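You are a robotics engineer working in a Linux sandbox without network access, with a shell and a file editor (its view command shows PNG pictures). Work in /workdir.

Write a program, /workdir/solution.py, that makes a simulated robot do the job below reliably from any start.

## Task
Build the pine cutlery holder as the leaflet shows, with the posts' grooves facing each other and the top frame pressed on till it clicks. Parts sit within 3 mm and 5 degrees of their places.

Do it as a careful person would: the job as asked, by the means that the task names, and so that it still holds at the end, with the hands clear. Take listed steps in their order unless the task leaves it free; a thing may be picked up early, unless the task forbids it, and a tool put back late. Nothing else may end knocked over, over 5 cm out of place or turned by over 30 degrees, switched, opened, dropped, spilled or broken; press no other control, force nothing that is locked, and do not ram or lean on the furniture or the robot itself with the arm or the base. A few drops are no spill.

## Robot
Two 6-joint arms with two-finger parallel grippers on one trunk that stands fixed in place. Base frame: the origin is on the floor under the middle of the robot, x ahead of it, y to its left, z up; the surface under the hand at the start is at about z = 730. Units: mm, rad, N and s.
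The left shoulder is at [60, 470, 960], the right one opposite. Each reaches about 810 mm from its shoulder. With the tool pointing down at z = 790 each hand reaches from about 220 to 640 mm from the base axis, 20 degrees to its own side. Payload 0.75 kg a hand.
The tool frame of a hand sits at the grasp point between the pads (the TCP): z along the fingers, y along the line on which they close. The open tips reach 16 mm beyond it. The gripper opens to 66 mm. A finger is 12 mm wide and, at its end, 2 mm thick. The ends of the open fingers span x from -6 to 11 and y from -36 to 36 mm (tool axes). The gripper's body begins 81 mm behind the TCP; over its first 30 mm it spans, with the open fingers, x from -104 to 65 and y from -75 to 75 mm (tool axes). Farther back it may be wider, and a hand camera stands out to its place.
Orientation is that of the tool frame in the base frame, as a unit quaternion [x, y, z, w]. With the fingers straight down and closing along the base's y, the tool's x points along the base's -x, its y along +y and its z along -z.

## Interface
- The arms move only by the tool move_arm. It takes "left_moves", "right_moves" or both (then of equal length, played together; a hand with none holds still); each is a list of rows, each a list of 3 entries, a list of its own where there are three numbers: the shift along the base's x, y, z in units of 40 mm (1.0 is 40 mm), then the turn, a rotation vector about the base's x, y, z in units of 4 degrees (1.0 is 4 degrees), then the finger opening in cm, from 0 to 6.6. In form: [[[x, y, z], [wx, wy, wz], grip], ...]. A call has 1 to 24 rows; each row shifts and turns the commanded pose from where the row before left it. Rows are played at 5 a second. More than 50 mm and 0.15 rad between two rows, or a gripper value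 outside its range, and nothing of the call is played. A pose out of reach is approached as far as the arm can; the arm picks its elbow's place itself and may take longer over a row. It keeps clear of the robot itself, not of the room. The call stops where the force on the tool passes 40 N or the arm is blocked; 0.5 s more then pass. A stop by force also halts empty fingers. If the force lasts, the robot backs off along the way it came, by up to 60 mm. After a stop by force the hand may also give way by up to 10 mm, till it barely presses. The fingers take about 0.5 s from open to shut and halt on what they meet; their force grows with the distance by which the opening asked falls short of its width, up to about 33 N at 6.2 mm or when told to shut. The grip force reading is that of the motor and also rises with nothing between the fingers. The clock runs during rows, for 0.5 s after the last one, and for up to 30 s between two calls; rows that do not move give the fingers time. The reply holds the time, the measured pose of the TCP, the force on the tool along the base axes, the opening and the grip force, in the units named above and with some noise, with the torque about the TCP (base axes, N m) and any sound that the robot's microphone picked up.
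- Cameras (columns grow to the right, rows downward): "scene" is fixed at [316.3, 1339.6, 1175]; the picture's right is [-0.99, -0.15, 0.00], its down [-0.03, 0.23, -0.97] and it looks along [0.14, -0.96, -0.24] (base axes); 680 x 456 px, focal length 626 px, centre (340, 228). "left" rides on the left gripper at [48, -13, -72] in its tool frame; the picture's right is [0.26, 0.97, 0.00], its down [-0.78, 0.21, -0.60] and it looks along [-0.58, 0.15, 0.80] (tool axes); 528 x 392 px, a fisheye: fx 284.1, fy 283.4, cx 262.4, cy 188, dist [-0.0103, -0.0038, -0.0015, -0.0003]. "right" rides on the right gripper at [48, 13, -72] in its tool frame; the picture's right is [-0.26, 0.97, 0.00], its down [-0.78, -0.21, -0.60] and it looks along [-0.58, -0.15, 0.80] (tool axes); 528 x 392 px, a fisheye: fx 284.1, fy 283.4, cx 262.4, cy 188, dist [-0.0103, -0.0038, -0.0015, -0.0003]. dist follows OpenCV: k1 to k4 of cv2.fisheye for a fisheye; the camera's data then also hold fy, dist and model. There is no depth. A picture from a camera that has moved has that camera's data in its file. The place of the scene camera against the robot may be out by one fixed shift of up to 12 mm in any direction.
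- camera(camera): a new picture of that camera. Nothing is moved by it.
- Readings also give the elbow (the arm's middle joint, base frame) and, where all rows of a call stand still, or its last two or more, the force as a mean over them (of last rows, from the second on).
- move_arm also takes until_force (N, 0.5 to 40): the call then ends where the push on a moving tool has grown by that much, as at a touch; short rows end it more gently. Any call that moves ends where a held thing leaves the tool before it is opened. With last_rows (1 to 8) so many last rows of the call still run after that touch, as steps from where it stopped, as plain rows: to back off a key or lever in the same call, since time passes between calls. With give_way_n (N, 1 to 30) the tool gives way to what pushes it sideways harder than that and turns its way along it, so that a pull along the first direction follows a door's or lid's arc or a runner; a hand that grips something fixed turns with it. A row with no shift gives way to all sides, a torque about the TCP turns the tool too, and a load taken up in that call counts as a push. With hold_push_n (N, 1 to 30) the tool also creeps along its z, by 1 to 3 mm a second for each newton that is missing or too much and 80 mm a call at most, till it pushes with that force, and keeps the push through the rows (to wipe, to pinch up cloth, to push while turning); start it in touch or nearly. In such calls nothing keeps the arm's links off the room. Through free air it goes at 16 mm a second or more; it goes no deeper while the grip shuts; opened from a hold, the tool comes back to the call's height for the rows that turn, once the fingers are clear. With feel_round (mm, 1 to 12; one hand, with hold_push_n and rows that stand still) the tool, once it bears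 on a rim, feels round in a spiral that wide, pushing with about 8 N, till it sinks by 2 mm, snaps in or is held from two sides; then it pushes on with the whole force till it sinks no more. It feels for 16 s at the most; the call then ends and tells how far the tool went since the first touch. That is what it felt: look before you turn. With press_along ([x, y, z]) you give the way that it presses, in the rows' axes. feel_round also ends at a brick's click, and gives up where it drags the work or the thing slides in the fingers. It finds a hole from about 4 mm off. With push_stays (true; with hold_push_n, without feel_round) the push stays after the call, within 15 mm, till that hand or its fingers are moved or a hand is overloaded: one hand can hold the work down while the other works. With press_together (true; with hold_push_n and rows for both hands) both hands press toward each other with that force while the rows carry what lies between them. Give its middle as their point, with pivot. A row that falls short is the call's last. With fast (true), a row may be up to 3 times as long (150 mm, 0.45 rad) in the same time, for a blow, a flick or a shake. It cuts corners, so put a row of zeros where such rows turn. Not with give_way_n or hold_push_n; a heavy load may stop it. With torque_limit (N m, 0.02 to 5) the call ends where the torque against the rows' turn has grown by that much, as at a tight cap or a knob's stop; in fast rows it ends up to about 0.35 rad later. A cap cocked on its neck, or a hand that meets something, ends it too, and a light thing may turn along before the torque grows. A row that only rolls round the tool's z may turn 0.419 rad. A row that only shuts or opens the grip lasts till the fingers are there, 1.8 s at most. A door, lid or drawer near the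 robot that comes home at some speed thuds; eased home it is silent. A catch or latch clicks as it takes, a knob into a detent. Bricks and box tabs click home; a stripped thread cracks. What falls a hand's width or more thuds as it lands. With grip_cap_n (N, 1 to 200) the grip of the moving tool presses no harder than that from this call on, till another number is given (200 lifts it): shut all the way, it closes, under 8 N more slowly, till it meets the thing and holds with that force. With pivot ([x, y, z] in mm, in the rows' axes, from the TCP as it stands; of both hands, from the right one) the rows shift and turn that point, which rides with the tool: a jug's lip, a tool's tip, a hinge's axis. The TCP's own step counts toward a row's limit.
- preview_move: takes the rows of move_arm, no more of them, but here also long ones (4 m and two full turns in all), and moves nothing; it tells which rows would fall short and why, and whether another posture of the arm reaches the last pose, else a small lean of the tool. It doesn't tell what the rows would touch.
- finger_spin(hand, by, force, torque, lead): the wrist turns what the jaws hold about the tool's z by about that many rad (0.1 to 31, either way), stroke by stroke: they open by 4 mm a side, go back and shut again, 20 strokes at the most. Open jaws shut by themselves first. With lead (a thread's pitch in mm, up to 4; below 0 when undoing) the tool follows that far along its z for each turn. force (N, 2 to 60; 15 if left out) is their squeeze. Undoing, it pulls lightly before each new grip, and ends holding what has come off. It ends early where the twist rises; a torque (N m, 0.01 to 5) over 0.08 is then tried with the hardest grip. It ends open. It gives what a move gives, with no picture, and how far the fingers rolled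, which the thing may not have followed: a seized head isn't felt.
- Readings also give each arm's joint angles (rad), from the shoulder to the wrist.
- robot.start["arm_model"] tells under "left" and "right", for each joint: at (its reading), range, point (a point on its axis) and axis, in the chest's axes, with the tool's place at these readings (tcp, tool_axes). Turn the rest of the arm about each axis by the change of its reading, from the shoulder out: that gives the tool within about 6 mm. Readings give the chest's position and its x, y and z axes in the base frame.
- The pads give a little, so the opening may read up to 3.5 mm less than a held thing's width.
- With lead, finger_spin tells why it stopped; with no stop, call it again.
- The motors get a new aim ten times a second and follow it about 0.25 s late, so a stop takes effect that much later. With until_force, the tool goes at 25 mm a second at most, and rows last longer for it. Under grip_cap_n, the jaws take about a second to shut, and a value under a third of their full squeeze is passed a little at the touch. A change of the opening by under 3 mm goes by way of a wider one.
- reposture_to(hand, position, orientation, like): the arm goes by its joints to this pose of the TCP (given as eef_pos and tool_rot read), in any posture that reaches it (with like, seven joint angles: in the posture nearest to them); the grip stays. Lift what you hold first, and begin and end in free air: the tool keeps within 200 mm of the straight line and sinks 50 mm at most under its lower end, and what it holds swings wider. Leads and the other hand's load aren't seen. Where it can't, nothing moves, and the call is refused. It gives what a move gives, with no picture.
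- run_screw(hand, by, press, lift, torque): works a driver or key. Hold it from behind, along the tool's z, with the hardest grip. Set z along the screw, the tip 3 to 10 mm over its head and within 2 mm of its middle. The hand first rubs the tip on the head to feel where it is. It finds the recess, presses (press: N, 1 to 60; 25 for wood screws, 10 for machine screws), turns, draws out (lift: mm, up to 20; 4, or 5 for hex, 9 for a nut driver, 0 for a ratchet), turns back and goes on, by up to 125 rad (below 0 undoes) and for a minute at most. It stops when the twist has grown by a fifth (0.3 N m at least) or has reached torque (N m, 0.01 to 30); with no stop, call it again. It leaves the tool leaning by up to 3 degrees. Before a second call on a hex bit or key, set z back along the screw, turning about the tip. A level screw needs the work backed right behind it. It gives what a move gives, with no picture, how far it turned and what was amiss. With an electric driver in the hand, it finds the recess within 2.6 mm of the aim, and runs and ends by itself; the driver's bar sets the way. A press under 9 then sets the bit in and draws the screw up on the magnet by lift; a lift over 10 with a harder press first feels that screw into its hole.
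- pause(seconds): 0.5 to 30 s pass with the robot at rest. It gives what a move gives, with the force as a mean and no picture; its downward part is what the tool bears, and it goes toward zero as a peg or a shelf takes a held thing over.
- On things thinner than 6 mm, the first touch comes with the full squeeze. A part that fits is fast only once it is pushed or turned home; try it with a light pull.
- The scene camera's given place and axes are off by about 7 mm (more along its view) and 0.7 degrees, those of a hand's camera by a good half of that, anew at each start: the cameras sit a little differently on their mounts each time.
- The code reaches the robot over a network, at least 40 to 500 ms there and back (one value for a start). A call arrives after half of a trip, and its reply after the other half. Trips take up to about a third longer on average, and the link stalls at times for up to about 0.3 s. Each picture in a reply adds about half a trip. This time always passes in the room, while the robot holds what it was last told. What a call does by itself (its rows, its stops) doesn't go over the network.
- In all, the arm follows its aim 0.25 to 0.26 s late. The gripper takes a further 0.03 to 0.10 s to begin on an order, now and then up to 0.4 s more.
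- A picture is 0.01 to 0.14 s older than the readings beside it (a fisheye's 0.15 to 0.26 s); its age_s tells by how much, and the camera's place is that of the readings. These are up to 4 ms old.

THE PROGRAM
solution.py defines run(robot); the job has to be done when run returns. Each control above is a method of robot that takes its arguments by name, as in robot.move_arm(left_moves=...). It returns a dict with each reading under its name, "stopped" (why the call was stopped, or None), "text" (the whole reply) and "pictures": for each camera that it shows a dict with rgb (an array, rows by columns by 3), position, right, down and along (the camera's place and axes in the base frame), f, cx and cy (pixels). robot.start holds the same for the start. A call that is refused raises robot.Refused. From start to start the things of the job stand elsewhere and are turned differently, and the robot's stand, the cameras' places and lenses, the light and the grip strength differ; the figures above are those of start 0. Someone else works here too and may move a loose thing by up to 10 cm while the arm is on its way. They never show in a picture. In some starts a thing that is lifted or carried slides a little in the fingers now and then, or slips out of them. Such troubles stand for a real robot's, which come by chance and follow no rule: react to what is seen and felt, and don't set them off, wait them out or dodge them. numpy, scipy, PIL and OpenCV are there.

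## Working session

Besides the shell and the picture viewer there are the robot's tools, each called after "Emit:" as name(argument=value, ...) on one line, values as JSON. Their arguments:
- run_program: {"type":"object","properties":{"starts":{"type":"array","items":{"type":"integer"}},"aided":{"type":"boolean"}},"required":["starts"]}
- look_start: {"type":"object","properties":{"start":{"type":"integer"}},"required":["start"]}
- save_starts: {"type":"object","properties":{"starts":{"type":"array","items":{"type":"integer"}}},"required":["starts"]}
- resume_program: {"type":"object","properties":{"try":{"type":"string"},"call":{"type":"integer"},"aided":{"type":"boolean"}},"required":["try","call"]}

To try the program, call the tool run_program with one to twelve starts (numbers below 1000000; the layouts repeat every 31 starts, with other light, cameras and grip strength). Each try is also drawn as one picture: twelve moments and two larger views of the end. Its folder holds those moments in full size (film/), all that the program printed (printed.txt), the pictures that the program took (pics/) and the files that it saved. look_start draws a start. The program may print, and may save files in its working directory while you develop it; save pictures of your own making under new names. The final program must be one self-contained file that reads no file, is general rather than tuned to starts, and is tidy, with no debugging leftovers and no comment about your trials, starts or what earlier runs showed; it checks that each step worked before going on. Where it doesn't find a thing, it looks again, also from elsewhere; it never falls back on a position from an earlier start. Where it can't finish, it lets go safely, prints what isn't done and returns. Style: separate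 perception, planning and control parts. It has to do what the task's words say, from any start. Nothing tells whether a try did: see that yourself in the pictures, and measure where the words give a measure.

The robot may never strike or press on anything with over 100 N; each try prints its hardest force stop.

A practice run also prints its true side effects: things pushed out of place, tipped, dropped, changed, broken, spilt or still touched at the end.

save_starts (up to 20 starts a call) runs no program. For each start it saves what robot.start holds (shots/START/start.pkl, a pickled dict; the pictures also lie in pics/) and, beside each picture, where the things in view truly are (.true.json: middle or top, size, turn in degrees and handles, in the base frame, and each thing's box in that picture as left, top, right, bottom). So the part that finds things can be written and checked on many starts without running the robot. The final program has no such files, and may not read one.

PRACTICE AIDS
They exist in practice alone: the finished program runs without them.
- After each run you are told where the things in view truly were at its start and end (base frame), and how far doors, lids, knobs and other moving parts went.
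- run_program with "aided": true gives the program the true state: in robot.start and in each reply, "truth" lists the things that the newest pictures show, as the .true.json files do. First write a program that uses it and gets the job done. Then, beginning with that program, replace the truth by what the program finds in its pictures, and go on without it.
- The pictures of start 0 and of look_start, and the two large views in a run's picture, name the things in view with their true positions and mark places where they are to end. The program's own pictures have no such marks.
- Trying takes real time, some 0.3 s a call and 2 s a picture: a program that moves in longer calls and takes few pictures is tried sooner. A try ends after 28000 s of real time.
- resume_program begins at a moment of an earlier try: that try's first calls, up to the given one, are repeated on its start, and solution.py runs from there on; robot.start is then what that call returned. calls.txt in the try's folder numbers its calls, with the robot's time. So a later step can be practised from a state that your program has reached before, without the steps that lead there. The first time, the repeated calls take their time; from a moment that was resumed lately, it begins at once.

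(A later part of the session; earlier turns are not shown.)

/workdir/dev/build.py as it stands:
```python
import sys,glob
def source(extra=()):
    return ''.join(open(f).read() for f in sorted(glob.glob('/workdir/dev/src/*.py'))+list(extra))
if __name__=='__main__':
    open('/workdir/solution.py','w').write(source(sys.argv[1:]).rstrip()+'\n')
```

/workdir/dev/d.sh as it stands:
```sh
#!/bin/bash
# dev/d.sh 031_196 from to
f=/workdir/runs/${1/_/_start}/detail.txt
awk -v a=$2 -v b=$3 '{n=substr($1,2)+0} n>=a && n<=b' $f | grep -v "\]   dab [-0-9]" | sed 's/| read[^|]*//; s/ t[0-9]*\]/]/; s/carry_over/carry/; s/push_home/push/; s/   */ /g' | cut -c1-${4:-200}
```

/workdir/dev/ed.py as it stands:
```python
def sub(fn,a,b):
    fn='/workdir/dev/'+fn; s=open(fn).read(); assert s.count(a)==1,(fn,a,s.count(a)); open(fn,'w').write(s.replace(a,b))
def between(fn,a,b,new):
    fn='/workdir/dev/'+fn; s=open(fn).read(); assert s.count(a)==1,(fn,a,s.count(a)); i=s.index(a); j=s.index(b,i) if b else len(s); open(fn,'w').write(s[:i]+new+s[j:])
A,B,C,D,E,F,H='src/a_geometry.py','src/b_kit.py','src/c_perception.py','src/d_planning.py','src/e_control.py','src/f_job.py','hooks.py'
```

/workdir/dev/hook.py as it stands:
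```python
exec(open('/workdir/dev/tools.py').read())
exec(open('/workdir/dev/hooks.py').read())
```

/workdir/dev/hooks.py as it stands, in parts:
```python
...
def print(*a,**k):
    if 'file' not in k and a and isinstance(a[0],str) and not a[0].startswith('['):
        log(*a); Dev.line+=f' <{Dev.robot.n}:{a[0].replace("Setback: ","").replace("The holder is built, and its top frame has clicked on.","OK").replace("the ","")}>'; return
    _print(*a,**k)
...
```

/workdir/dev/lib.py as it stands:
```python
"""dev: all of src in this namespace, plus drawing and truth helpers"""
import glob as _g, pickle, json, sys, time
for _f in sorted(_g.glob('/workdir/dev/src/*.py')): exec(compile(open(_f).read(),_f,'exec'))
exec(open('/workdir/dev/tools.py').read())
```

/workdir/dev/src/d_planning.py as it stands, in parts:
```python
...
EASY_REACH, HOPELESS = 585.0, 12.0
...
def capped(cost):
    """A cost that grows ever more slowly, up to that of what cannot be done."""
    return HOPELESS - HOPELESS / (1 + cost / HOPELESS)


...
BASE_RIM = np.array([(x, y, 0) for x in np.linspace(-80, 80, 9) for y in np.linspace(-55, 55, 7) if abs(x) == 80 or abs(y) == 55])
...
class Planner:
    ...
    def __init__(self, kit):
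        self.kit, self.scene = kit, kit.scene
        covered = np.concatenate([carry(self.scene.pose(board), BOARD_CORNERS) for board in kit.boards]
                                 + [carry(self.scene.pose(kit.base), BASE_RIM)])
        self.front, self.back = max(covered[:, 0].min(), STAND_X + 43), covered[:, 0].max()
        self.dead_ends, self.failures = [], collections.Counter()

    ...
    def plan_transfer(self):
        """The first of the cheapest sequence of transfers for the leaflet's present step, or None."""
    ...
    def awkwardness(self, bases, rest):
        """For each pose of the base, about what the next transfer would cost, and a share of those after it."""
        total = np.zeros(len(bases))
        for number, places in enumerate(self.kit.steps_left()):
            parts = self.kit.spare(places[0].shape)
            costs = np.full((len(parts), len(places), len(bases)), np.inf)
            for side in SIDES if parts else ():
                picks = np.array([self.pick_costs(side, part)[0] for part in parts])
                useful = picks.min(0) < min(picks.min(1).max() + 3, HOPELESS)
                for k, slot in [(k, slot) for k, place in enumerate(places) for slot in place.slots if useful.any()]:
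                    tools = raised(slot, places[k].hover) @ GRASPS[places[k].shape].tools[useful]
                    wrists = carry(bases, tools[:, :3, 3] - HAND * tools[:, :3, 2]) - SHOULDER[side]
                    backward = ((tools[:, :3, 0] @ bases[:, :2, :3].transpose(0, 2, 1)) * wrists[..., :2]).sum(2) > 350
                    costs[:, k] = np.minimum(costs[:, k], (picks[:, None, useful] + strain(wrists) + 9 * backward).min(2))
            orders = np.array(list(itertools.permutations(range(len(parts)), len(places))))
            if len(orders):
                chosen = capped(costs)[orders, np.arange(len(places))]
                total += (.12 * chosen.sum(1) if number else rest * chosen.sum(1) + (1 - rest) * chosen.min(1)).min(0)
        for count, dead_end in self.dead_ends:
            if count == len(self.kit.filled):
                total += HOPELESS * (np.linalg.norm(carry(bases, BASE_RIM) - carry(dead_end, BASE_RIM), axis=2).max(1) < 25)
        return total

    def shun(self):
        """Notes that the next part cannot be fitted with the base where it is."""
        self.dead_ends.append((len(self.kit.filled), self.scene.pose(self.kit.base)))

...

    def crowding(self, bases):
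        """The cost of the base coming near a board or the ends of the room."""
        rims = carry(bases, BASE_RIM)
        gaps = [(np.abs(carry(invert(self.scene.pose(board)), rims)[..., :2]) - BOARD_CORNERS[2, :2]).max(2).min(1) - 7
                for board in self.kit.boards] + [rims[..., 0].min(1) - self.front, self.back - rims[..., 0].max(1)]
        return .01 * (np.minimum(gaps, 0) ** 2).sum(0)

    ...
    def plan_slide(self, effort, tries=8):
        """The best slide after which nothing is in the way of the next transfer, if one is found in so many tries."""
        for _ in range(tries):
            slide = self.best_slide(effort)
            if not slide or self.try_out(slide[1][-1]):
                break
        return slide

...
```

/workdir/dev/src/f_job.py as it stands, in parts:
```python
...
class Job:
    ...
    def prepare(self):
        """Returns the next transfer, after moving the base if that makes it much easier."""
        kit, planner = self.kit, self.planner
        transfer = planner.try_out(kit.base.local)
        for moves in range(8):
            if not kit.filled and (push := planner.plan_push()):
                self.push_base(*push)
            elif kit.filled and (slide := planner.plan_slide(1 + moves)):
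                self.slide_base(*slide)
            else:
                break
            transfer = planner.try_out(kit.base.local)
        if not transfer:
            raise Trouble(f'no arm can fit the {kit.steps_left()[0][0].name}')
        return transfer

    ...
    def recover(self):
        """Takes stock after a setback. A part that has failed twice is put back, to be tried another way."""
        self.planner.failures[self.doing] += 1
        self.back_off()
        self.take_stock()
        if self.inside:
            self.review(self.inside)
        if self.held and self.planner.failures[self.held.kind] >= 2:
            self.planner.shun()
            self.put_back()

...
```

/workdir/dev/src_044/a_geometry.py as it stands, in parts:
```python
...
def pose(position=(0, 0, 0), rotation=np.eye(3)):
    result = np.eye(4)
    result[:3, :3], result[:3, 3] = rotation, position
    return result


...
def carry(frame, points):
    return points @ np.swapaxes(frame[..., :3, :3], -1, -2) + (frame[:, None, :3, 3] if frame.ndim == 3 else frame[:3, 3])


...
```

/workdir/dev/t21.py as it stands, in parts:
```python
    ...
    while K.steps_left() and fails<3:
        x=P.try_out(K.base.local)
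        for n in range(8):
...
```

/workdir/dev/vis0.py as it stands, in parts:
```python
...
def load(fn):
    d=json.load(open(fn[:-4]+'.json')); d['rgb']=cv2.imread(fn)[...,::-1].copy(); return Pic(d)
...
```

```bash
cd /workdir/dev; python - <<'EOF'
from ed import *
between(D, '''    def shun(self):''', '''    def crowding(self, bases):''', '''    def shun(self, base, surcharge=HOPELESS):
        """Notes that the next part is so much harder to fit than it seems, with the base in about this pose."""
        self.surcharges.append((len(self.kit.filled), base, surcharge))

    def try_out(self, base):
        """The next transfer as it would be with the base in this pose, and whether it is about as easy as it seemed."""
        stands, self.kit.base.local = self.kit.base.local, base
        transfer = self.plan_transfer()
        self.kit.base.local = stands
        surcharge = (capped(transfer.cost) if transfer else HOPELESS) - self.awkwardness(base[None], .5)[0]
        if surcharge > .3:
            self.shun(base, surcharge)
        return transfer, surcharge <= .3

''')
sub(D, '''        for count, dead_end in self.dead_ends:
            if count == len(self.kit.filled):
                total += HOPELESS * (np.linalg.norm(carry(bases, BASE_RIM) - carry(dead_end, BASE_RIM), axis=2).max(1) < 25)
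''', '''        for count, shunned, surcharge in self.surcharges:
            if count == len(self.kit.filled):
                total += surcharge * (np.linalg.norm(carry(bases, BASE_RIM) - carry(shunned, BASE_RIM), axis=2).max(1) < 25)
''')
sub(D, 'self.dead_ends, self.failures', 'self.surcharges, self.failures')
sub(D, '''            if not slide or self.try_out(slide[1][-1]):''', '''            if not slide or self.try_out(slide[1][-1])[1]:''')
sub(D, '''        """The best slide after which nothing is in the way of the next transfer, if one is found in so many tries."""''', '''        """The best slide that keeps its promise when the next transfer is planned in full, or the last of so many."""''')
s=open(F).read()
s=s.replace('transfer = planner.try_out(kit.base.local)','transfer, _ = planner.try_out(kit.base.local)').replace('self.planner.shun()','self.planner.shun(self.kit.base.local)')
open(F,'w').write(s)
s=open('t21.py').read().replace('x=P.try_out(K.base.local)','x,_=P.try_out(K.base.local)'); open('t21.py','w').write(s)
EOF
grep -n "shun\|dead_end" src/*.py
(timeout 570 python t21.py 1 $(seq 0 30) > /tmp/a.txt &  timeout 570 python t21.py 2 $(seq 0 30) > /tmp/b.txt; wait); cat /tmp/a.txt /tmp/b.txt | sed 's/([0-9,-]*)\]/]/g' | sort -n -s -k1,1 | awk '{ if ($0 ~ /NONE/ || $(NF-1)>3) print; }'
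```

```text
src/d_planning.py:252:        for count, shunned, surcharge in self.surcharges:
src/d_planning.py:254:                total += surcharge * (np.linalg.norm(carry(bases, BASE_RIM) - carry(shunned, BASE_RIM), axis=2).max(1) < 25)
src/d_planning.py:257:    def shun(self, base, surcharge=HOPELESS):
src/d_planning.py:268:            self.shun(base, surcharge)
src/f_job.py:358:            self.planner.shun(self.kit.base.local)
 5 Pr20 Pr20 cl15 [Sr0c] cl5 cl10 cr15 wl15g-39 [Sr0w] wl10g-39 er5 er-5 dr0 tr0  worst 3.7 (4s)
10 Pr10 cl0 cr0 cl15 [Sl0c] cl-5 wl0g-27 wr20g-39 er-5 [Sr0e] er-5 dr-5 tr0  worst 5.3 (5s)
13 Pr20 Pr10 cl0 [Sr0c] cl5 cl20 [Sr10c] cl0 wl5g-39 wl-30g34 er-5 er5 dr-5 tr0  worst 4.6 (7s)
13 Pr20 Pr0 cl0 cl15 [Sr0c] cl0 cl10 wl5g-39 wl-30g34 er-5 er-10 dr-5 tr0  worst 4.7 (6s)
16 Pr20 Pr10 Pr10 Pr0 cl5 [Sr0c] cl0 cl10 cr20 wl5g-39 wl-30g34T6 er-5 er5 dr-5 tr0  worst 9.8 (7s)
16 Pr20 Pr10 Pr-10 cl5 [Sr0c] cl0 cl15 cr20 wl5g-39 wl-30g34T6 er5 er-5 dr-5 tr0  worst 9.8 (7s)
17 Pl20 Pl10 Pl10 Pl30 Pl20 Pl10 Pl30 Pl10 cl10 [Sl10c] cl0 cl0 cl15 wl5g-39 wl0g-27 [Sl0w] er-10 [Sl5w] er-15 dr-30 tr25  worst 3.5 (12s)
17 Pl20 Pl10 Pl20 Pl30 cl15 [Sl15c] cl0 cl0 cl20 wl0g-27 wl5g-39 er25 [Sl5w] er-10 dr-30 tr20  worst 3.5 (8s)
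19 Pl10 Pl20 cl0 cl0 cl20 cl20 wl0g-34 wl5g-39 er30 [Sl0w] er-10 dr-30 tr25  worst 3.5 (6s)
19 Pl10 Pl0 cl0 cl0 [Sl10c] cl5 cl0 wl0g-27 wl10g-39 er-10 [Sl5w] er10 dr-30 tr25  worst 3.5 (6s)
21 Pr0 Pr30 Pr20 cl35 [Sr0c] cl10 cl15 cr30 [Sr0c] wl-30g34 [Sr0w] wl15g-39 er0 [Sr0e] er5 dr0 tr0  worst 4.6 (7s)
21 Pr0 Pr20 Pr40 cl20 [Sr15c] cl10 [Sr15c] cl10 cr30 [Sr0c] wl-30g34 [Sr5c] wl-30g34 er0 er-15 dr5 tr5  worst 4.4 (7s)
```

```bash
cd /workdir/dev; python build.py hook.py; cp -r src src_045
```

```text
(no output)
```

Emit:
run_program(starts=[127,188,284,292,295,300,303,289,296,298,277,278])

```text
start 127: the program ran to its end; ended at 726 s after 402 calls; force stops 0; side effects: none; picture: runs/045_start127/film.png
truly, at the start (base frame, mm): pine base middle [457.0, 28.0, 740.0], turned -89.0 degrees; corner post middle [316.0, 400.0, 793.0], turned 4.0 degrees; corner post middle [321.0, 334.0, 793.0], turned -86.0 degrees; corner post middle [325.0, 269.0, 793.0], turned -176.0 degrees; corner post middle [330.0, 203.0, 793.0], turned 4.0 degrees; wide panel middle [405.0, 306.0, 782.0], turned 94.0 degrees; wide panel middle [490.0, 312.0, 782.0], turned 94.0 degrees; narrow panel middle [281.0, -144.0, 782.0], turned -98.0 degrees; narrow panel middle [365.0, -156.0, 782.0], turned -98.0 degrees; narrow panel middle [450.0, -167.0, 782.0], turned -98.0 degrees; top frame middle [446.0, -329.0, 752.0], turned 109.0 degrees; panel board middle [355.0, -230.0, 743.0], turned -98.0 degrees; post board middle [408.0, 306.0, 743.0], turned -86.0 degrees; cup middle [614.0, -117.0, 767.0], turned -86.0 degrees; silver sachet middle [587.0, 48.0, 733.0]; saucer middle [613.0, -100.0, 741.0], turned -90.0 degrees
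truly, at the end (base frame, mm): pine base middle [322.0, 17.0, 740.0], turned -40.0 degrees; corner post middle [251.0, 28.0, 791.0], turned -40.0 degrees; corner post middle [299.0, 85.0, 791.0], turned -130.0 degrees; corner post middle [394.0, 5.0, 791.0], turned 141.0 degrees; corner post middle [346.0, -51.0, 791.0], turned 50.0 degrees; wide panel middle [344.0, 44.0, 794.0], turned 140.0 degrees; wide panel middle [300.0, -10.0, 794.0], turned -40.0 degrees; narrow panel middle [275.0, 56.0, 794.0], turned -130.0 degrees; narrow panel middle [370.0, -23.0, 794.0], turned -130.0 degrees; narrow panel middle [321.0, 15.0, 794.0], turned -130.0 degrees; top frame middle [322.0, 17.0, 852.0], turned 140.0 degrees; post board middle [408.0, 306.0, 743.0], turned -86.0 degrees; panel board middle [355.0, -230.0, 743.0], turned -98.0 degrees
truly, parts that move: kettle lid turns from 0 (shut) to 82 (open) degrees: -0 at the start, -0 to -0 on the way, -0 at the end
[402 t725]  Pl20 cl5:4 cl0:3 W cl0:3 cl15:1 wl0:5 wl0:1 er0:2 [Sr0e] er5:1 dr0:1 !snap tr0:2 <402:OK> | cpu 64s

start 188: the program ran to its end; ended at 684 s after 418 calls; force stops 0; side effects: none; picture: runs/045_start188/film.png
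truly, at the start (base frame, mm): pine base middle [428.0, -59.0, 740.0], turned -43.0 degrees; corner post middle [308.0, 301.0, 793.0], turned 1.0 degrees; corner post middle [309.0, 235.0, 793.0], turned -89.0 degrees; corner post middle [309.0, 169.0, 793.0], turned -179.0 degrees; corner post middle [310.0, 103.0, 793.0], turned 1.0 degrees; wide panel middle [391.0, 202.0, 782.0], turned 91.0 degrees; wide panel middle [476.0, 203.0, 782.0], turned 91.0 degrees; narrow panel middle [320.0, -265.0, 782.0], turned -90.0 degrees; narrow panel middle [405.0, -265.0, 782.0], turned -90.0 degrees; narrow panel middle [490.0, -265.0, 782.0], turned -90.0 degrees; top frame middle [436.0, -494.0, 751.0], turned 67.0 degrees; panel board middle [405.0, -340.0, 743.0], turned -90.0 degrees; cup middle [664.0, -217.0, 767.0], turned -86.0 degrees; saucer middle [663.0, -200.0, 741.0], turned -90.0 degrees; post board middle [394.0, 202.0, 743.0], turned -89.0 degrees; silver sachet middle [637.0, -52.0, 733.0]
truly, at the end (base frame, mm): pine base middle [324.0, -30.0, 740.0], turned -90.0 degrees; corner post middle [288.0, -92.0, 791.0], turned 0.0 degrees; corner post middle [361.0, 32.0, 792.0], turned -180.0 degrees; corner post middle [287.0, 32.0, 792.0], turned -90.0 degrees; corner post middle [362.0, -92.0, 791.0], turned 90.0 degrees; wide panel middle [358.0, -30.0, 794.0], turned 91.0 degrees; wide panel middle [290.0, -30.0, 794.0], turned -89.0 degrees; narrow panel middle [324.0, -92.0, 794.0], turned -180.0 degrees; narrow panel middle [323.0, 32.0, 794.0], turned -180.0 degrees; narrow panel middle [323.0, -31.0, 794.0], turned 180.0 degrees; top frame middle [324.0, -30.0, 852.0], turned 90.0 degrees; panel board middle [405.0, -340.0, 743.0], turned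 -90.0 degrees
truly, parts that move: kettle lid turns from 0 (shut) to 82 (open) degrees: -0 at the start, -0 to -0 on the way, -0 at the end
[418 t684]  cl5:5 [Sl5c] cl0:3 cl15:6 cr20:1 wl5:4 wl0:1 er-5:1 ~8 er5:4 dr-5:2 !snap tr0:1 <418:OK> | cpu 63s

start 284: the program ran to its end; ended at 854 s after 512 calls; force stops 0; side effects: none; picture: runs/045_start284/film.png
truly, at the start (base frame, mm): pine base middle [468.0, -100.0, 740.0], turned 158.0 degrees; corner post middle [382.0, 247.0, 793.0], turned 3.0 degrees; corner post middle [385.0, 181.0, 793.0], turned -87.0 degrees; corner post middle [388.0, 115.0, 793.0], turned -177.0 degrees; corner post middle [391.0, 49.0, 793.0], turned 3.0 degrees; wide panel middle [469.0, 151.0, 782.0], turned 93.0 degrees; wide panel middle [553.0, 155.0, 782.0], turned 93.0 degrees; narrow panel middle [370.0, -265.0, 782.0], turned -90.0 degrees; narrow panel middle [455.0, -265.0, 782.0], turned -90.0 degrees; narrow panel middle [540.0, -265.0, 782.0], turned -90.0 degrees; top frame middle [416.0, -437.0, 752.0], turned 106.0 degrees; panel board middle [455.0, -340.0, 743.0], turned -90.0 degrees; post board middle [471.0, 151.0, 743.0], turned -87.0 degrees; cup middle [714.0, -217.0, 767.0], turned -86.0 degrees; saucer middle [713.0, -200.0, 741.0], turned -90.0 degrees; kettle lid middle [840.0, -405.0, 924.0], turned to -0.0 degrees (shut 0.0, open 82.0)
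truly, at the end (base frame, mm): pine base middle [402.0, -80.0, 740.0], turned -12.0 degrees; corner post middle [470.0, -57.0, 791.0], turned 168.0 degrees; corner post middle [455.0, -129.0, 791.0], turned 78.0 degrees; corner post middle [333.0, -103.0, 791.0], turned -12.0 degrees; corner post middle [348.0, -31.0, 791.0], turned -102.0 degrees; wide panel middle [394.0, -114.0, 794.0], turned -12.0 degrees; wide panel middle [408.0, -46.0, 794.0], turned 168.0 degrees; narrow panel middle [341.0, -67.0, 794.0], turned -102.0 degrees; narrow panel middle [462.0, -93.0, 794.0], turned -102.0 degrees; narrow panel middle [401.0, -80.0, 794.0], turned -101.0 degrees; top frame middle [402.0, -80.0, 852.0], turned 168.0 degrees; panel board middle [455.0, -340.0, 743.0], turned -90.0 degrees
truly, parts that move: kettle lid turns from 0 (shut) to 82 (open) degrees: -0 at the start, -0 to -0 on the way, -0 at the end
[512 t854]  Pr10 W cl10:1 cr15:2 [Sr0c] cl20:3 [Sr0c] W cl5:7 wl10:4 [Sr0w] wl10:2 er5:3 er-5:3 ~14 dr-5:7 !snap tr0:2 <512:OK> | cpu 80s

start 292: the program ran to its end; ended at 705 s after 457 calls; force stops 0; side effects: none; picture: runs/045_start292/film.png
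truly, at the start (base frame, mm): pine base middle [497.0, -101.0, 740.0], turned -37.0 degrees; corner post middle [436.0, 269.0, 793.0], turned -4.0 degrees; corner post middle [431.0, 203.0, 793.0], turned -94.0 degrees; corner post middle [426.0, 137.0, 793.0], turned 176.0 degrees; corner post middle [421.0, 71.0, 793.0], turned -4.0 degrees; wide panel middle [511.0, 163.0, 782.0], turned 86.0 degrees; wide panel middle [595.0, 157.0, 782.0], turned 86.0 degrees; narrow panel middle [378.0, -300.0, 782.0], turned -97.0 degrees; narrow panel middle [462.0, -311.0, 782.0], turned -97.0 degrees; narrow panel middle [546.0, -322.0, 782.0], turned -97.0 degrees; top frame middle [382.0, -487.0, 752.0], turned -84.0 degrees; panel board middle [453.0, -385.0, 743.0], turned -97.0 degrees; post board middle [513.0, 163.0, 743.0], turned -94.0 degrees; cup middle [714.0, -267.0, 767.0], turned -86.0 degrees; saucer middle [713.0, -250.0, 741.0], turned -90.0 degrees; silver sachet middle [687.0, -102.0, 733.0]
truly, at the end (base frame, mm): pine base middle [365.0, -72.0, 740.0], turned 83.0 degrees; corner post middle [336.0, -5.0, 791.0], turned -97.0 degrees; corner post middle [320.0, -129.0, 791.0], turned -8.0 degrees; corner post middle [409.0, -15.0, 791.0], turned 173.0 degrees; corner post middle [393.0, -138.0, 791.0], turned 83.0 degrees; wide panel middle [330.0, -68.0, 794.0], turned -97.0 degrees; wide panel middle [398.0, -76.0, 794.0], turned 83.0 degrees; narrow panel middle [356.0, -134.0, 794.0], turned 173.0 degrees; narrow panel middle [372.0, -10.0, 794.0], turned 173.0 degrees; narrow panel middle [364.0, -72.0, 794.0], turned 173.0 degrees; top frame middle [365.0, -72.0, 852.0], turned -97.0 degrees; panel board middle [453.0, -385.0, 743.0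], turned -97.0 degrees
truly, parts that move: kettle lid turns from 0 (shut) to 82 (open) degrees: -0 at the start, -0 to -0 on the way, -0 at the end
[457 t705]  Pr10 cl5:2 [Sr5c] cl0:3 cl10:2 cr25:6 wl5:3 wl-30:5 ~9 er5:1 er-5:2 dr-5:4b2 !snap tr0:4b1 <457:OK> | cpu 72s

start 295: the program ran to its end; ended at 964 s after 504 calls; force stops 0; side effects: none; picture: runs/045_start295/film.png
truly, at the start (base frame, mm): pine base middle [523.0, -130.0, 740.0], turned 171.0 degrees; corner post middle [452.0, 257.0, 793.0], turned -16.0 degrees; corner post middle [434.0, 194.0, 793.0], turned -106.0 degrees; corner post middle [416.0, 131.0, 793.0], turned 164.0 degrees; corner post middle [397.0, 67.0, 793.0], turned -16.0 degrees; wide panel middle [504.0, 138.0, 782.0], turned 74.0 degrees; wide panel middle [585.0, 115.0, 782.0], turned 74.0 degrees; narrow panel middle [372.0, -318.0, 782.0], turned -94.0 degrees; narrow panel middle [456.0, -324.0, 782.0], turned -94.0 degrees; narrow panel middle [541.0, -329.0, 782.0], turned -94.0 degrees; top frame middle [470.0, -507.0, 752.0], turned 40.0 degrees; post board middle [506.0, 138.0, 743.0], turned -106.0 degrees; panel board middle [452.0, -399.0, 743.0], turned -94.0 degrees
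truly, at the end (base frame, mm): pine base middle [367.0, -72.0, 740.0], turned -102.0 degrees; corner post middle [344.0, -3.0, 792.0], turned -103.0 degrees; corner post middle [318.0, -124.0, 791.0], turned -13.0 degrees; corner post middle [417.0, -19.0, 792.0], turned 167.0 degrees; corner post middle [390.0, -140.0, 791.0], turned 78.0 degrees; wide panel middle [334.0, -64.0, 794.0], turned -102.0 degrees; wide panel middle [400.0, -80.0, 794.0], turned 78.0 degrees; narrow panel middle [354.0, -132.0, 794.0], turned 167.0 degrees; narrow panel middle [380.0, -11.0, 794.0], turned 167.0 degrees; narrow panel middle [367.0, -72.0, 794.0], turned 167.0 degrees; top frame middle [367.0, -72.0, 852.0], turned 77.0 degrees; panel board middle [452.0, -399.0, 743.0], turned -94.0 degrees
truly, parts that move: kettle lid turns from 0 (shut) to 82 (open) degrees: -0 at the start, -0 to -0 on the way, -0 at the end
[504 t964]  Pr20 Pr10 cl0:3 [Sr5c] cl0:3 cl15:1 cr20:1 wl5:10b1 <265:no arm can fit wide panel.> T proud3 <329:wide panel does not stand right down in its place.> er-5:4 er5:3 dr-5:1 !snap tr0:1 <504:OK> | cpu 85s

start 300: the program ran to its end; ended at 1046 s after 502 calls; force stops 0; side effects: none; picture: runs/045_start300/film.png
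truly, at the start (base frame, mm): pine base middle [535.0, -110.0, 740.0], turned -159.0 degrees; corner post middle [425.0, 258.0, 793.0], turned 2.0 degrees; corner post middle [427.0, 192.0, 793.0], turned -88.0 degrees; corner post middle [430.0, 126.0, 793.0], turned -178.0 degrees; corner post middle [433.0, 60.0, 793.0], turned 2.0 degrees; wide panel middle [511.0, 161.0, 782.0], turned 92.0 degrees; wide panel middle [596.0, 164.0, 782.0], turned 92.0 degrees; narrow panel middle [417.0, -282.0, 782.0], turned -90.0 degrees; narrow panel middle [502.0, -282.0, 782.0], turned -90.0 degrees; narrow panel middle [587.0, -282.0, 782.0], turned -90.0 degrees; top frame middle [455.0, -453.0, 752.0], turned 164.0 degrees; post board middle [514.0, 161.0, 743.0], turned -88.0 degrees; panel board middle [502.0, -357.0, 743.0], turned -90.0 degrees
truly, at the end (base frame, mm): pine base middle [418.0, -79.0, 740.0], turned -93.0 degrees; corner post middle [452.0, -142.0, 791.0], turned 88.0 degrees; corner post middle [383.0, -15.0, 791.0], turned -93.0 degrees; corner post middle [457.0, -19.0, 791.0], turned 178.0 degrees; corner post middle [378.0, -139.0, 791.0], turned -2.0 degrees; wide panel middle [455.0, 134.0, 756.0], turned 78.0 degrees; wide panel middle [596.0, 164.0, 782.0], turned 92.0 degrees; narrow panel middle [417.0, -282.0, 782.0], turned -90.0 degrees; narrow panel middle [502.0, -282.0, 782.0], turned -90.0 degrees; narrow panel middle [587.0, -282.0, 782.0], turned -90.0 degrees; top frame middle [455.0, -453.0, 752.0], turned 164.0 degrees; panel board middle [502.0, -357.0, 743.0], turned -90.0 degrees
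[502 t1046]  Pr0 Pr30 Pr30 Pr30 Pr0 cl30:2 [Sr0c] cl10:6 cl20:2 cr30:4 T !stopped in row 1 (left hand): the held thing left  <265:left arm's move ended early: stopped in row 1 (left hand): held thing left tool; commanded pose is now measured one.> <284:post board was not found.> <302:post board was not found.> <320:post board was not found.> <338:post board was not found.> <356:post board was not found.> <374:post board was not found.> <392:post board was not found.> <410:post board was not found.> <428:post board was not found.> <446:post board was not found.> <464:post board was not found.> <482:post board was not found.> <500:post board was not found.> <502:Not done: fitting wide panel, fitting wide panel, fitting end panel, fitting end panel, fitting divider, fitting top frame.> | cpu 88s

start 303: the program ran to its end; ended at 821 s after 521 calls; force stops 0; side effects: none; picture: runs/045_start303/film.png
truly, at the start (base frame, mm): pine base middle [566.0, -14.0, 740.0], turned -165.0 degrees; corner post middle [455.0, 340.0, 793.0], turned 0.0 degrees; corner post middle [454.0, 274.0, 793.0], turned -90.0 degrees; corner post middle [454.0, 208.0, 793.0], turned 180.0 degrees; corner post middle [454.0, 142.0, 793.0], turned 0.0 degrees; wide panel middle [537.0, 240.0, 782.0], turned 90.0 degrees; wide panel middle [622.0, 239.0, 782.0], turned 90.0 degrees; narrow panel middle [431.0, -192.0, 782.0], turned -97.0 degrees; narrow panel middle [516.0, -201.0, 782.0], turned -97.0 degrees; narrow panel middle [600.0, -211.0, 782.0], turned -97.0 degrees; top frame middle [452.0, -303.0, 752.0], turned -176.0 degrees; panel board middle [507.0, -276.0, 743.0], turned -97.0 degrees; post board middle [539.0, 240.0, 743.0], turned -90.0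 degrees; cup middle [764.0, -167.0, 767.0], turned -86.0 degrees; saucer middle [763.0, -150.0, 741.0], turned -90.0 degrees
truly, at the end (base frame, mm): pine base middle [419.0, -18.0, 740.0], turned -85.0 degrees; corner post middle [462.0, -77.0, 791.0], turned 95.0 degrees; corner post middle [388.0, -83.0, 791.0], turned 5.0 degrees; corner post middle [450.0, 47.0, 791.0], turned -175.0 degrees; corner post middle [377.0, 40.0, 791.0], turned -85.0 degrees; wide panel middle [385.0, -21.0, 794.0], turned -85.0 degrees; wide panel middle [453.0, -15.0, 794.0], turned 95.0 degrees; narrow panel middle [418.0, -18.0, 794.0], turned -175.0 degrees; narrow panel middle [425.0, -80.0, 794.0], turned -175.0 degrees; narrow panel middle [414.0, 43.0, 794.0], turned -175.0 degrees; top frame middle [419.0, -18.0, 852.0], turned 95.0 degrees
truly, parts that move: kettle lid turns from 0 (shut) to 82 (open) degrees: -0 at the start, -0 to -0 on the way, -0 at the end
[521 t821]  Pr10 <42:base is not where it should be.> cl15:13b4 [Sl20c] cl5:2 [Sr0c] cl0:6 cl10:3 wl5:3 wl-30:2 er-5:1 er25:8 dr5:5 !snap tr10:2 <521:OK> | cpu 82s

start 289: the program ran to its end; ended at 981 s after 499 calls; force stops 0; side effects: none; picture: runs/045_start289/film.png
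truly, at the start (base frame, mm): pine base middle [382.0, -103.0, 740.0], turned -4.0 degrees; corner post middle [220.0, 257.0, 793.0], turned -2.0 degrees; corner post middle [218.0, 191.0, 793.0], turned -92.0 degrees; corner post middle [216.0, 125.0, 793.0], turned 178.0 degrees; corner post middle [213.0, 59.0, 793.0], turned -2.0 degrees; wide panel middle [299.0, 154.0, 782.0], turned 88.0 degrees; wide panel middle [384.0, 151.0, 782.0], turned 88.0 degrees; narrow panel middle [223.0, -257.0, 782.0], turned -89.0 degrees; narrow panel middle [308.0, -256.0, 782.0], turned -89.0 degrees; narrow panel middle [393.0, -255.0, 782.0], turned -89.0 degrees; top frame middle [418.0, -400.0, 752.0], turned 164.0 degrees; post board middle [302.0, 154.0, 743.0], turned -92.0 degrees; kettle lid middle [690.0, -405.0, 924.0], turned to -0.0 degrees (shut 0.0, open 82.0); kettle switch middle [676.0, -496.0, 929.0], turned to 0.0 degrees (shut 0.0, open 14.0); panel board middle [309.0, -331.0, 743.0], turned -89.0 degrees; cup middle [564.0, -217.0, 767.0], turned -86.0 degrees
truly, at the end (base frame, mm): pine base middle [259.0, -95.0, 740.0], turned -72.0 degrees; corner post middle [205.0, -48.0, 791.0], turned -72.0 degrees; corner post middle [314.0, -142.0, 791.0], turned 108.0 degrees; corner post middle [275.0, -24.0, 791.0], turned -162.0 degrees; corner post middle [243.0, -166.0, 791.0], turned 18.0 degrees; wide panel middle [226.0, -106.0, 794.0], turned -72.0 degrees; wide panel middle [292.0, -84.0, 794.0], turned 108.0 degrees; narrow panel middle [239.0, -36.0, 794.0], turned -162.0 degrees; narrow panel middle [278.0, -154.0, 794.0], turned -162.0 degrees; narrow panel middle [258.0, -96.0, 794.0], turned -162.0 degrees; top frame middle [259.0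, -95.0, 852.0], turned 108.0 degrees; panel board middle [309.0, -332.0, 743.0], turned -89.0 degrees
truly, parts that move: kettle lid turns from 0 (shut) to 82 (open) degrees: -0 at the start, -0 to -0 on the way, -0 at the end; kettle switch turns from 0 (shut) to 14 (open) degrees: 0 at the start, 0 to 0 on the way, 0 at the end
[499 t981]  cl10:1 [Sr0c] cl5:2 W cr0:6b1 cl10:5 wl0:2 [Sr0w] <284:base is not where it should be.> ~21 wl5:2 er-5:4b1 er-5:5b1 dr-5:5 !snap tr0:1 <499:OK> | cpu 76s

start 296: the program ran to its end; ended at 941 s after 600 calls; force stops 0; side effects: none; picture: runs/045_start296/film.png
truly, at the start (base frame, mm): pine base middle [562.0, 65.0, 740.0], turned 37.0 degrees; corner post middle [435.0, 429.0, 793.0], turned 4.0 degrees; corner post middle [440.0, 364.0, 793.0], turned -86.0 degrees; corner post middle [445.0, 298.0, 793.0], turned -176.0 degrees; corner post middle [450.0, 232.0, 793.0], turned 4.0 degrees; wide panel middle [525.0, 336.0, 782.0], turned 94.0 degrees; wide panel middle [609.0, 342.0, 782.0], turned 94.0 degrees; narrow panel middle [420.0, -115.0, 782.0], turned -90.0 degrees; narrow panel middle [505.0, -115.0, 782.0], turned -90.0 degrees; narrow panel middle [590.0, -115.0, 782.0], turned -90.0 degrees; top frame middle [572.0, -254.0, 752.0], turned -54.0 degrees; car leaflet middle [759.0, -802.0, 729.0], its own corners [[896.0, -683.0, 729.0], [601.0, -712.0, 729.0], [621.0, -921.0, 729.0], [917.0, -892.0, 730.0]], 100% lying open; post board middle [527.0, 336.0, 743.0], turned -86.0 degrees
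truly, at the end (base frame, mm): pine base middle [460.0, 22.0, 740.0], turned 175.0 degrees; corner post middle [519.0, -20.0, 791.0], turned 85.0 degrees; corner post middle [395.0, -9.0, 791.0], turned -5.0 degrees; corner post middle [402.0, 65.0, 791.0], turned -96.0 degrees; corner post middle [525.0, 54.0, 791.0], turned 175.0 degrees; wide panel middle [456.0, -12.0, 794.0], turned -5.0 degrees; wide panel middle [464.0, 57.0, 794.0], turned 175.0 degrees; narrow panel middle [398.0, 29.0, 794.0], turned 84.0 degrees; narrow panel middle [522.0, 17.0, 794.0], turned -96.0 degrees; narrow panel middle [460.0, 22.0, 794.0], turned -96.0 degrees; top frame middle [460.0, 22.0, 852.0], turned -6.0 degrees
truly, parts that move: kettle lid turns from 0 (shut) to 82 (open) degrees: -0 at the start, -0 to -0 on the way, -0 at the end; kettle switch turns from 0 (shut) to 14 (open) degrees: 0 at the start, 0 to 0 on the way, 0 at the end
[600 t941]  Pl30 Pl10 cl10:2 [Sl10c] cl0:6 cl0:4 cl20:2 wl5:1 wl0:2 er25:3 [Sl0w] er-15:5b1 T dr30:7 [Sl0e] <495:fingers shut to 45.9 mm on top frame.> <522:fingers shut to 47.9 mm on top frame.> [Sl0e] !snap tr25:3 <600:OK> | cpu 94s

start 298: the program ran to its end; ended at 898 s after 501 calls; force stops 0; side effects: none; picture: runs/045_start298/film.png
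truly, at the start (base frame, mm): pine base middle [497.0, 90.0, 740.0], turned 8.0 degrees; corner post middle [441.0, 468.0, 793.0], turned -4.0 degrees; corner post middle [436.0, 402.0, 793.0], turned -94.0 degrees; corner post middle [431.0, 336.0, 793.0], turned 176.0 degrees; corner post middle [426.0, 270.0, 793.0], turned -4.0 degrees; wide panel middle [516.0, 362.0, 782.0], turned 86.0 degrees; wide panel middle [600.0, 355.0, 782.0], turned 86.0 degrees; narrow panel middle [420.0, -115.0, 782.0], turned -90.0 degrees; narrow panel middle [505.0, -115.0, 782.0], turned -90.0 degrees; narrow panel middle [590.0, -115.0, 782.0], turned -90.0 degrees; top frame middle [444.0, -247.0, 752.0], turned 6.0 degrees; post board middle [518.0, 362.0, 743.0], turned -94.0 degrees; panel board middle [505.0, -190.0, 743.0], turned -90.0 degrees
truly, at the end (base frame, mm): pine base middle [458.0, 60.0, 740.0], turned -57.0 degrees; corner post middle [393.0, 92.0, 791.0], turned -57.0 degrees; corner post middle [455.0, 132.0, 791.0], turned -147.0 degrees; corner post middle [523.0, 28.0, 791.0], turned 122.0 degrees; corner post middle [461.0, -12.0, 791.0], turned 32.0 degrees; wide panel middle [486.0, 80.0, 794.0], turned 123.0 degrees; wide panel middle [429.0, 42.0, 794.0], turned -57.0 degrees; narrow panel middle [491.0, 8.0, 794.0], turned 33.0 degrees; narrow panel middle [423.0, 112.0, 794.0], turned -147.0 degrees; narrow panel middle [458.0, 61.0, 794.0], turned -147.0 degrees; top frame middle [458.0, 60.0, 852.0], turned -57.0 degrees; post board middle [518.0, 362.0, 743.0], turned -94.0 degrees
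truly, parts that move: kettle lid turns from 0 (shut) to 82 (open) degrees: -0 at the start, -0 to -0 on the way, -0 at the end; kettle switch turns from 0 (shut) to 14 (open) degrees: 0 at the start, 0 to 0 on the way, 0 at the end
[501 t898]  Pl10 Pl10 cl0:2 cl0:2 cl15:4 cl20:5 wl0:12b4 wl0:2 er30:2 [Sl0e] er-15:4b2 [Sl0e] dr30:1 !snap tr30:1 <501:OK> | cpu 75s

start 277: the program ran to its end; ended at 663 s after 418 calls; force stops 0; side effects: none; picture: runs/045_start277/film.png
truly, at the start (base frame, mm): pine base middle [369.0, -32.0, 740.0], turned 74.0 degrees; corner post middle [303.0, 341.0, 793.0], turned -5.0 degrees; corner post middle [298.0, 275.0, 793.0], turned -95.0 degrees; corner post middle [292.0, 209.0, 793.0], turned 175.0 degrees; corner post middle [287.0, 143.0, 793.0], turned -5.0 degrees; wide panel middle [377.0, 234.0, 782.0], turned 85.0 degrees; wide panel middle [462.0, 228.0, 782.0], turned 85.0 degrees; narrow panel middle [267.0, -233.0, 782.0], turned -90.0 degrees; narrow panel middle [352.0, -233.0, 782.0], turned -90.0 degrees; narrow panel middle [437.0, -233.0, 782.0], turned -90.0 degrees; top frame middle [462.0, -369.0, 752.0], turned 142.0 degrees; panel board middle [352.0, -308.0, 743.0], turned -90.0 degrees; post board middle [380.0, 234.0, 743.0], turned -95.0 degrees; cup middle [614.0, -167.0, 767.0], turned -86.0 degrees; saucer middle [613.0, -150.0, 741.0], turned -90.0 degrees; silver sachet middle [587.0, -2.0, 733.0]
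truly, at the end (base frame, mm): pine base middle [284.0, -8.0, 740.0], turned 86.0 degrees; corner post middle [251.0, 57.0, 791.0], turned -94.0 degrees; corner post middle [325.0, 52.0, 791.0], turned 176.0 degrees; corner post middle [317.0, -72.0, 791.0], turned 86.0 degrees; corner post middle [243.0, -67.0, 791.0], turned -4.0 degrees; wide panel middle [318.0, -11.0, 794.0], turned 86.0 degrees; wide panel middle [250.0, -5.0, 794.0], turned -94.0 degrees; narrow panel middle [289.0, 54.0, 794.0], turned -4.0 degrees; narrow panel middle [280.0, -70.0, 794.0], turned 176.0 degrees; narrow panel middle [283.0, -8.0, 794.0], turned 176.0 degrees; top frame middle [284.0, -8.0, 852.0], turned 86.0 degrees; panel board middle [352.0, -308.0, 743.0], turned -90.0 degrees; post board middle [380.0, 234.0, 743.0], turned -95.0 degrees
truly, parts that move: kettle lid turns from 0 (shut) to 82 (open) degrees: -0 at the start, -0 to -0 on the way, -0 at the end
[418 t663]  Pr10 cl5:4 cl0:1 W cl0:2 cl15:3 wl0:4 wl0:2 er-5:1 er-10:5 dr-5:3 !snap tr0:2 <418:OK> | cpu 67s

start 278: the program ran to its end; ended at 681 s after 420 calls; force stops 0; side effects: none; picture: runs/045_start278/film.png
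truly, at the start (base frame, mm): pine base middle [403.0, -77.0, 740.0], turned 163.0 degrees; corner post middle [362.0, 303.0, 793.0], turned -6.0 degrees; corner post middle [355.0, 237.0, 793.0], turned -96.0 degrees; corner post middle [347.0, 172.0, 793.0], turned 174.0 degrees; corner post middle [340.0, 106.0, 793.0], turned -6.0 degrees; wide panel middle [433.0, 195.0, 782.0], turned 84.0 degrees; wide panel middle [517.0, 185.0, 782.0], turned 84.0 degrees; narrow panel middle [321.0, -288.0, 782.0], turned -83.0 degrees; narrow panel middle [405.0, -277.0, 782.0], turned -83.0 degrees; narrow panel middle [489.0, -266.0, 782.0], turned -83.0 degrees; top frame middle [536.0, -384.0, 752.0], turned 21.0 degrees; panel board middle [415.0, -351.0, 743.0], turned -83.0 degrees; cup middle [664.0, -217.0, 767.0], turned -86.0 degrees; post board middle [435.0, 194.0, 743.0], turned -96.0 degrees; saucer middle [663.0, -200.0, 741.0], turned -90.0 degrees; silver sachet middle [637.0, -52.0, 733.0]
truly, at the end (base frame, mm): pine base middle [345.0, -16.0, 740.0], turned 165.0 degrees; corner post middle [275.0, -36.0, 791.0], turned -15.0 degrees; corner post middle [295.0, 36.0, 791.0], turned -105.0 degrees; corner post middle [414.0, 3.0, 791.0], turned 165.0 degrees; corner post middle [395.0, -68.0, 791.0], turned 75.0 degrees; wide panel middle [335.0, -49.0, 794.0], turned -15.0 degrees; wide panel middle [353.0, 17.0, 794.0], turned 164.0 degrees; narrow panel middle [285.0, 0.0, 794.0], turned -105.0 degrees; top frame middle [345.0, -16.0, 852.0], turned 164.0 degrees; panel board middle [415.0, -351.0, 743.0], turned -83.0 degrees
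truly, parts that move: kettle lid turns from 0 (shut) to 82 (open) degrees: -0 at the start, -0 to -0 on the way, -0 at the end
[420 t681]  Pr0 cl0:2 [Sl0c] W cl0:2 cl10:4 cr20:4 wl0:5 wl5:4 er5:1 er0:1 dr0:1 !snap tr0:2 <420:OK> | cpu 60s
```

```bash
cd /workdir; dev/d.sh 045_300 245 286 220; python - <<'EOF'
import pickle,sys
for r,a,b in (('045_start300',255,268),):
    L=pickle.load(open(f'runs/{r}/log.pkl','rb'))
    if isinstance(L,dict): L=L['log']
    if isinstance(L,tuple): L=L[-1]
    for k in range(a,b):
        n,arg,o=L[k]
        if n=='camera': continue
        rows=arg.get('left_moves',[])
        print(r,k+1,n,len(rows),o['time'],o['left_eef_pos'],o['left_grip_width'],o['left_grasp_force'],o['left_contact_force'],o['left_torque'],o['stopped'])
        if k>260: print([[round(x*40,1) for x in r_[0]] for r_ in rows])
EOF
```

```text
[246] push dz -4.0 h 0.1 seen 0.12 0.42 0.10 -0.74 -0.03 0.37 | held 0.75 -0.24 0.18 -0.92 0.87 -0.38 | F [-2. -1. 8.] 0.88 0.89 b3,p0,p10
[248] push dz -3.6 h 0.4 seen 0.39 0.34 0.39 -1.82 0.14 0.32 | held 0.81 -0.18 -0.14 -1.08 2.37 -0.28 | F [-4. -2. 12.] 0.84 0.91 b3,p0,p10
[252] look release ov7 True part 4:40/0.96/0.94 base:51/0.90/0.97 b0 pitch -0.0 proud 0.1
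[252] fitted corner post dabs 4 blocked 0 final 0.00 0.00 0.00 0.00 0.00 0.00 part 4:40/0.90/1.00
[252] == wide panel left part 5 lean 15 at [-34. 0. 78.] slot [ 0. 37.] cost 10.8 tip [ 5.8 -0. -1.55]
[258] look pick ov7 True part 5:71/0.94/0.77 post board:19/1.00/1.00 p0
[260] look pick ov7 True part 5:77/0.88/0.64 post board:17/1.00/0.99 p0
[261] shut 5.3 23.1
[263] look pick held 2.14 0.37 0.99 0.15 2.66 -0.08 part 5:43/0.68/0.85 p4,p12
[265] ! stopped in row 1 (left hand): the held thing left the tool; the commanded pose is now the measured one ['stopped in row 1 (left hand): the held thing left the tool; the commanded pose is now the measured one']
[265] Setback: the left arm's move ended early: stopped in row 1 (left hand): the held thing left the tool; the commanded pose is now the measured one.
[270] locate post board False
[273] locate post board False
[276] locate post board False
[280] locate post board False
[284] locate post board False
[284] Setback: the post board was not found.
045_start300 256 move_arm 4 489.4 [503.7, 136.8, 895.5] 28.0 0.0 [-9.0, 8.9, 0.1] [-0.01, 0.13, -0.05] None
045_start300 257 move_arm 5 491.1 [507.3, 132.2, 876.1] 28.0 0.1 [1.2, -0.6, 1.0] [-0.01, 0.01, 0.0] None
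045_start300 259 move_arm 10 494.5 [511.0, 128.9, 816.4] 28.0 0.1 [-5.0, 5.8, -0.7] [-0.12, -0.04, -0.02] None
045_start300 261 move_arm 1 496.2 [509.5, 129.5, 816.9] 5.3 23.1 [-9.9, 9.2, -0.3] [-0.09, 0.01, -0.11] None
045_start300 262 move_arm 8 498.7 [508.1, 130.2, 837.8] 5.2 22.9 [4.0, -4.0, -1.8] [-0.06, 0.06, -0.05] None
[[0.7, -0.3, 12.6], [-0.2, 0.2, 6.6], [-0.3, 0.2, 7.8], [-0.2, 0.2, 5.9], [-0.1, 0.0, 2.2], [0.0, 0.0, -0.0], [0.0, 0.0, -0.0], [-1.1, 1.1, -5.8]]
045_start300 264 move_arm 5 501.0 [489.0, 148.2, 946.4] 0.1 18.5 [2.5, -2.7, -2.7] [-0.09, -0.02, 0.06] None
[[-2.7, 1.8, 10.6], [-4.3, 4.0, 28.5], [-6.5, 6.4, 34.9], [-6.7, 6.0, 27.6], [-2.8, 2.6, 10.4]]
045_start300 265 move_arm 24 501.9 [489.0, 148.4, 943.5] 0.1 18.2 [8.3, -7.5, 1.4] [-0.01, 0.05, -0.03] stopped in row 1 (left hand): the held thing left the tool; the commanded pose is now the measured one
[[-0.2, -0.7, -0.1], [-2.1, -4.9, -0.6], [-2.1, -2.8, -2.5], [-1.9, -4.9, -0.6], [-2.4, -6.2, -0.8], [-3.0, -7.4, -0.9], [-3.6, -8.4, -0.9], [-2.1, -4.7, -0.4], [-2.1, -4.7, -0.4], [-2.4, -5.1, -0.4], [-2.4, -5.1, -0.4], [-2.6, -5.4, -0.3], [-2.6, -5.4, -0.3], [-2.9, -5.7, -0.2], [-2.9, -5.7, -0.2], [-3.2, -5.7, -0.1], [-3.2, -5.7, -0.1], [-3.3, -5.8, 0.0], [-3.3, -5.8, 0.0], [-3.4, -5.8, 0.2], [-3.4, -5.8, 0.2], [-3.6, -5.5, 0.3], [-3.6, -5.5, 0.3], [-3.5, -5.4, 0.3]]
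045_start300 266 move_arm 4 503.5 [490.2, 147.5, 952.3] 0.1 18.1 [5.2, -6.3, -0.1] [0.01, 0.08, 0.03] None
[[1.1, -0.6, 15.3], [-0.0, -0.0, -0.0], [-0.0, -0.0, -0.0], [-0.0, -0.0, -0.0]]
045_start300 267 move_arm 24 509.1 [419.6, 221.4, 1117.2] 0.1 18.4 [6.9, -5.4, 2.4] [-0.02, -0.08, 0.05] None
[[-0.1, 0.4, 13.8], [0.2, 2.7, 2.8], [-1.5, 2.1, 4.9], [-2.0, 2.8, 6.5], [-2.5, 3.5, 8.2], [-3.3, 4.2, 9.5], [-3.9, 5.0, 10.6], [-4.7, 5.6, 11.5], [-2.7, 3.1, 6.0], [-2.7, 3.1, 6.0], [-3.1, 3.2, 6.1], [-3.1, 3.2, 6.1], [-3.4, 3.5, 6.2], [-3.4, 3.5, 6.2], [-3.6, 3.5, 5.9], [-3.6, 3.5, 5.9], [-3.8, 3.6, 5.8], [-3.8, 3.6, 5.8], [-3.9, 3.5, 5.3], [-3.9, 3.5, 5.3], [-3.9, 3.3, 4.9], [-3.9, 3.3, 4.9], [-3.8, 3.1, 4.4], [-3.8, 3.1, 4.4]]
045_start300 268 move_arm 10 511.8 [390.0, 245.2, 1148.8] 0.1 18.1 [0.0, -1.0, -0.2] [0.09, 0.05, 0.05] None
[[-7.1, 5.7, 7.6], [-6.5, 4.9, 6.5], [-5.6, 4.2, 5.3], [-4.5, 3.3, 4.2], [-3.3, 2.5, 2.9], [-2.1, 1.4, 1.7], [-0.7, 0.5, 0.6], [0.0, 0.0, 0.0], [0.0, 0.0, 0.0], [1.3, -1.8, -1.6]]
```

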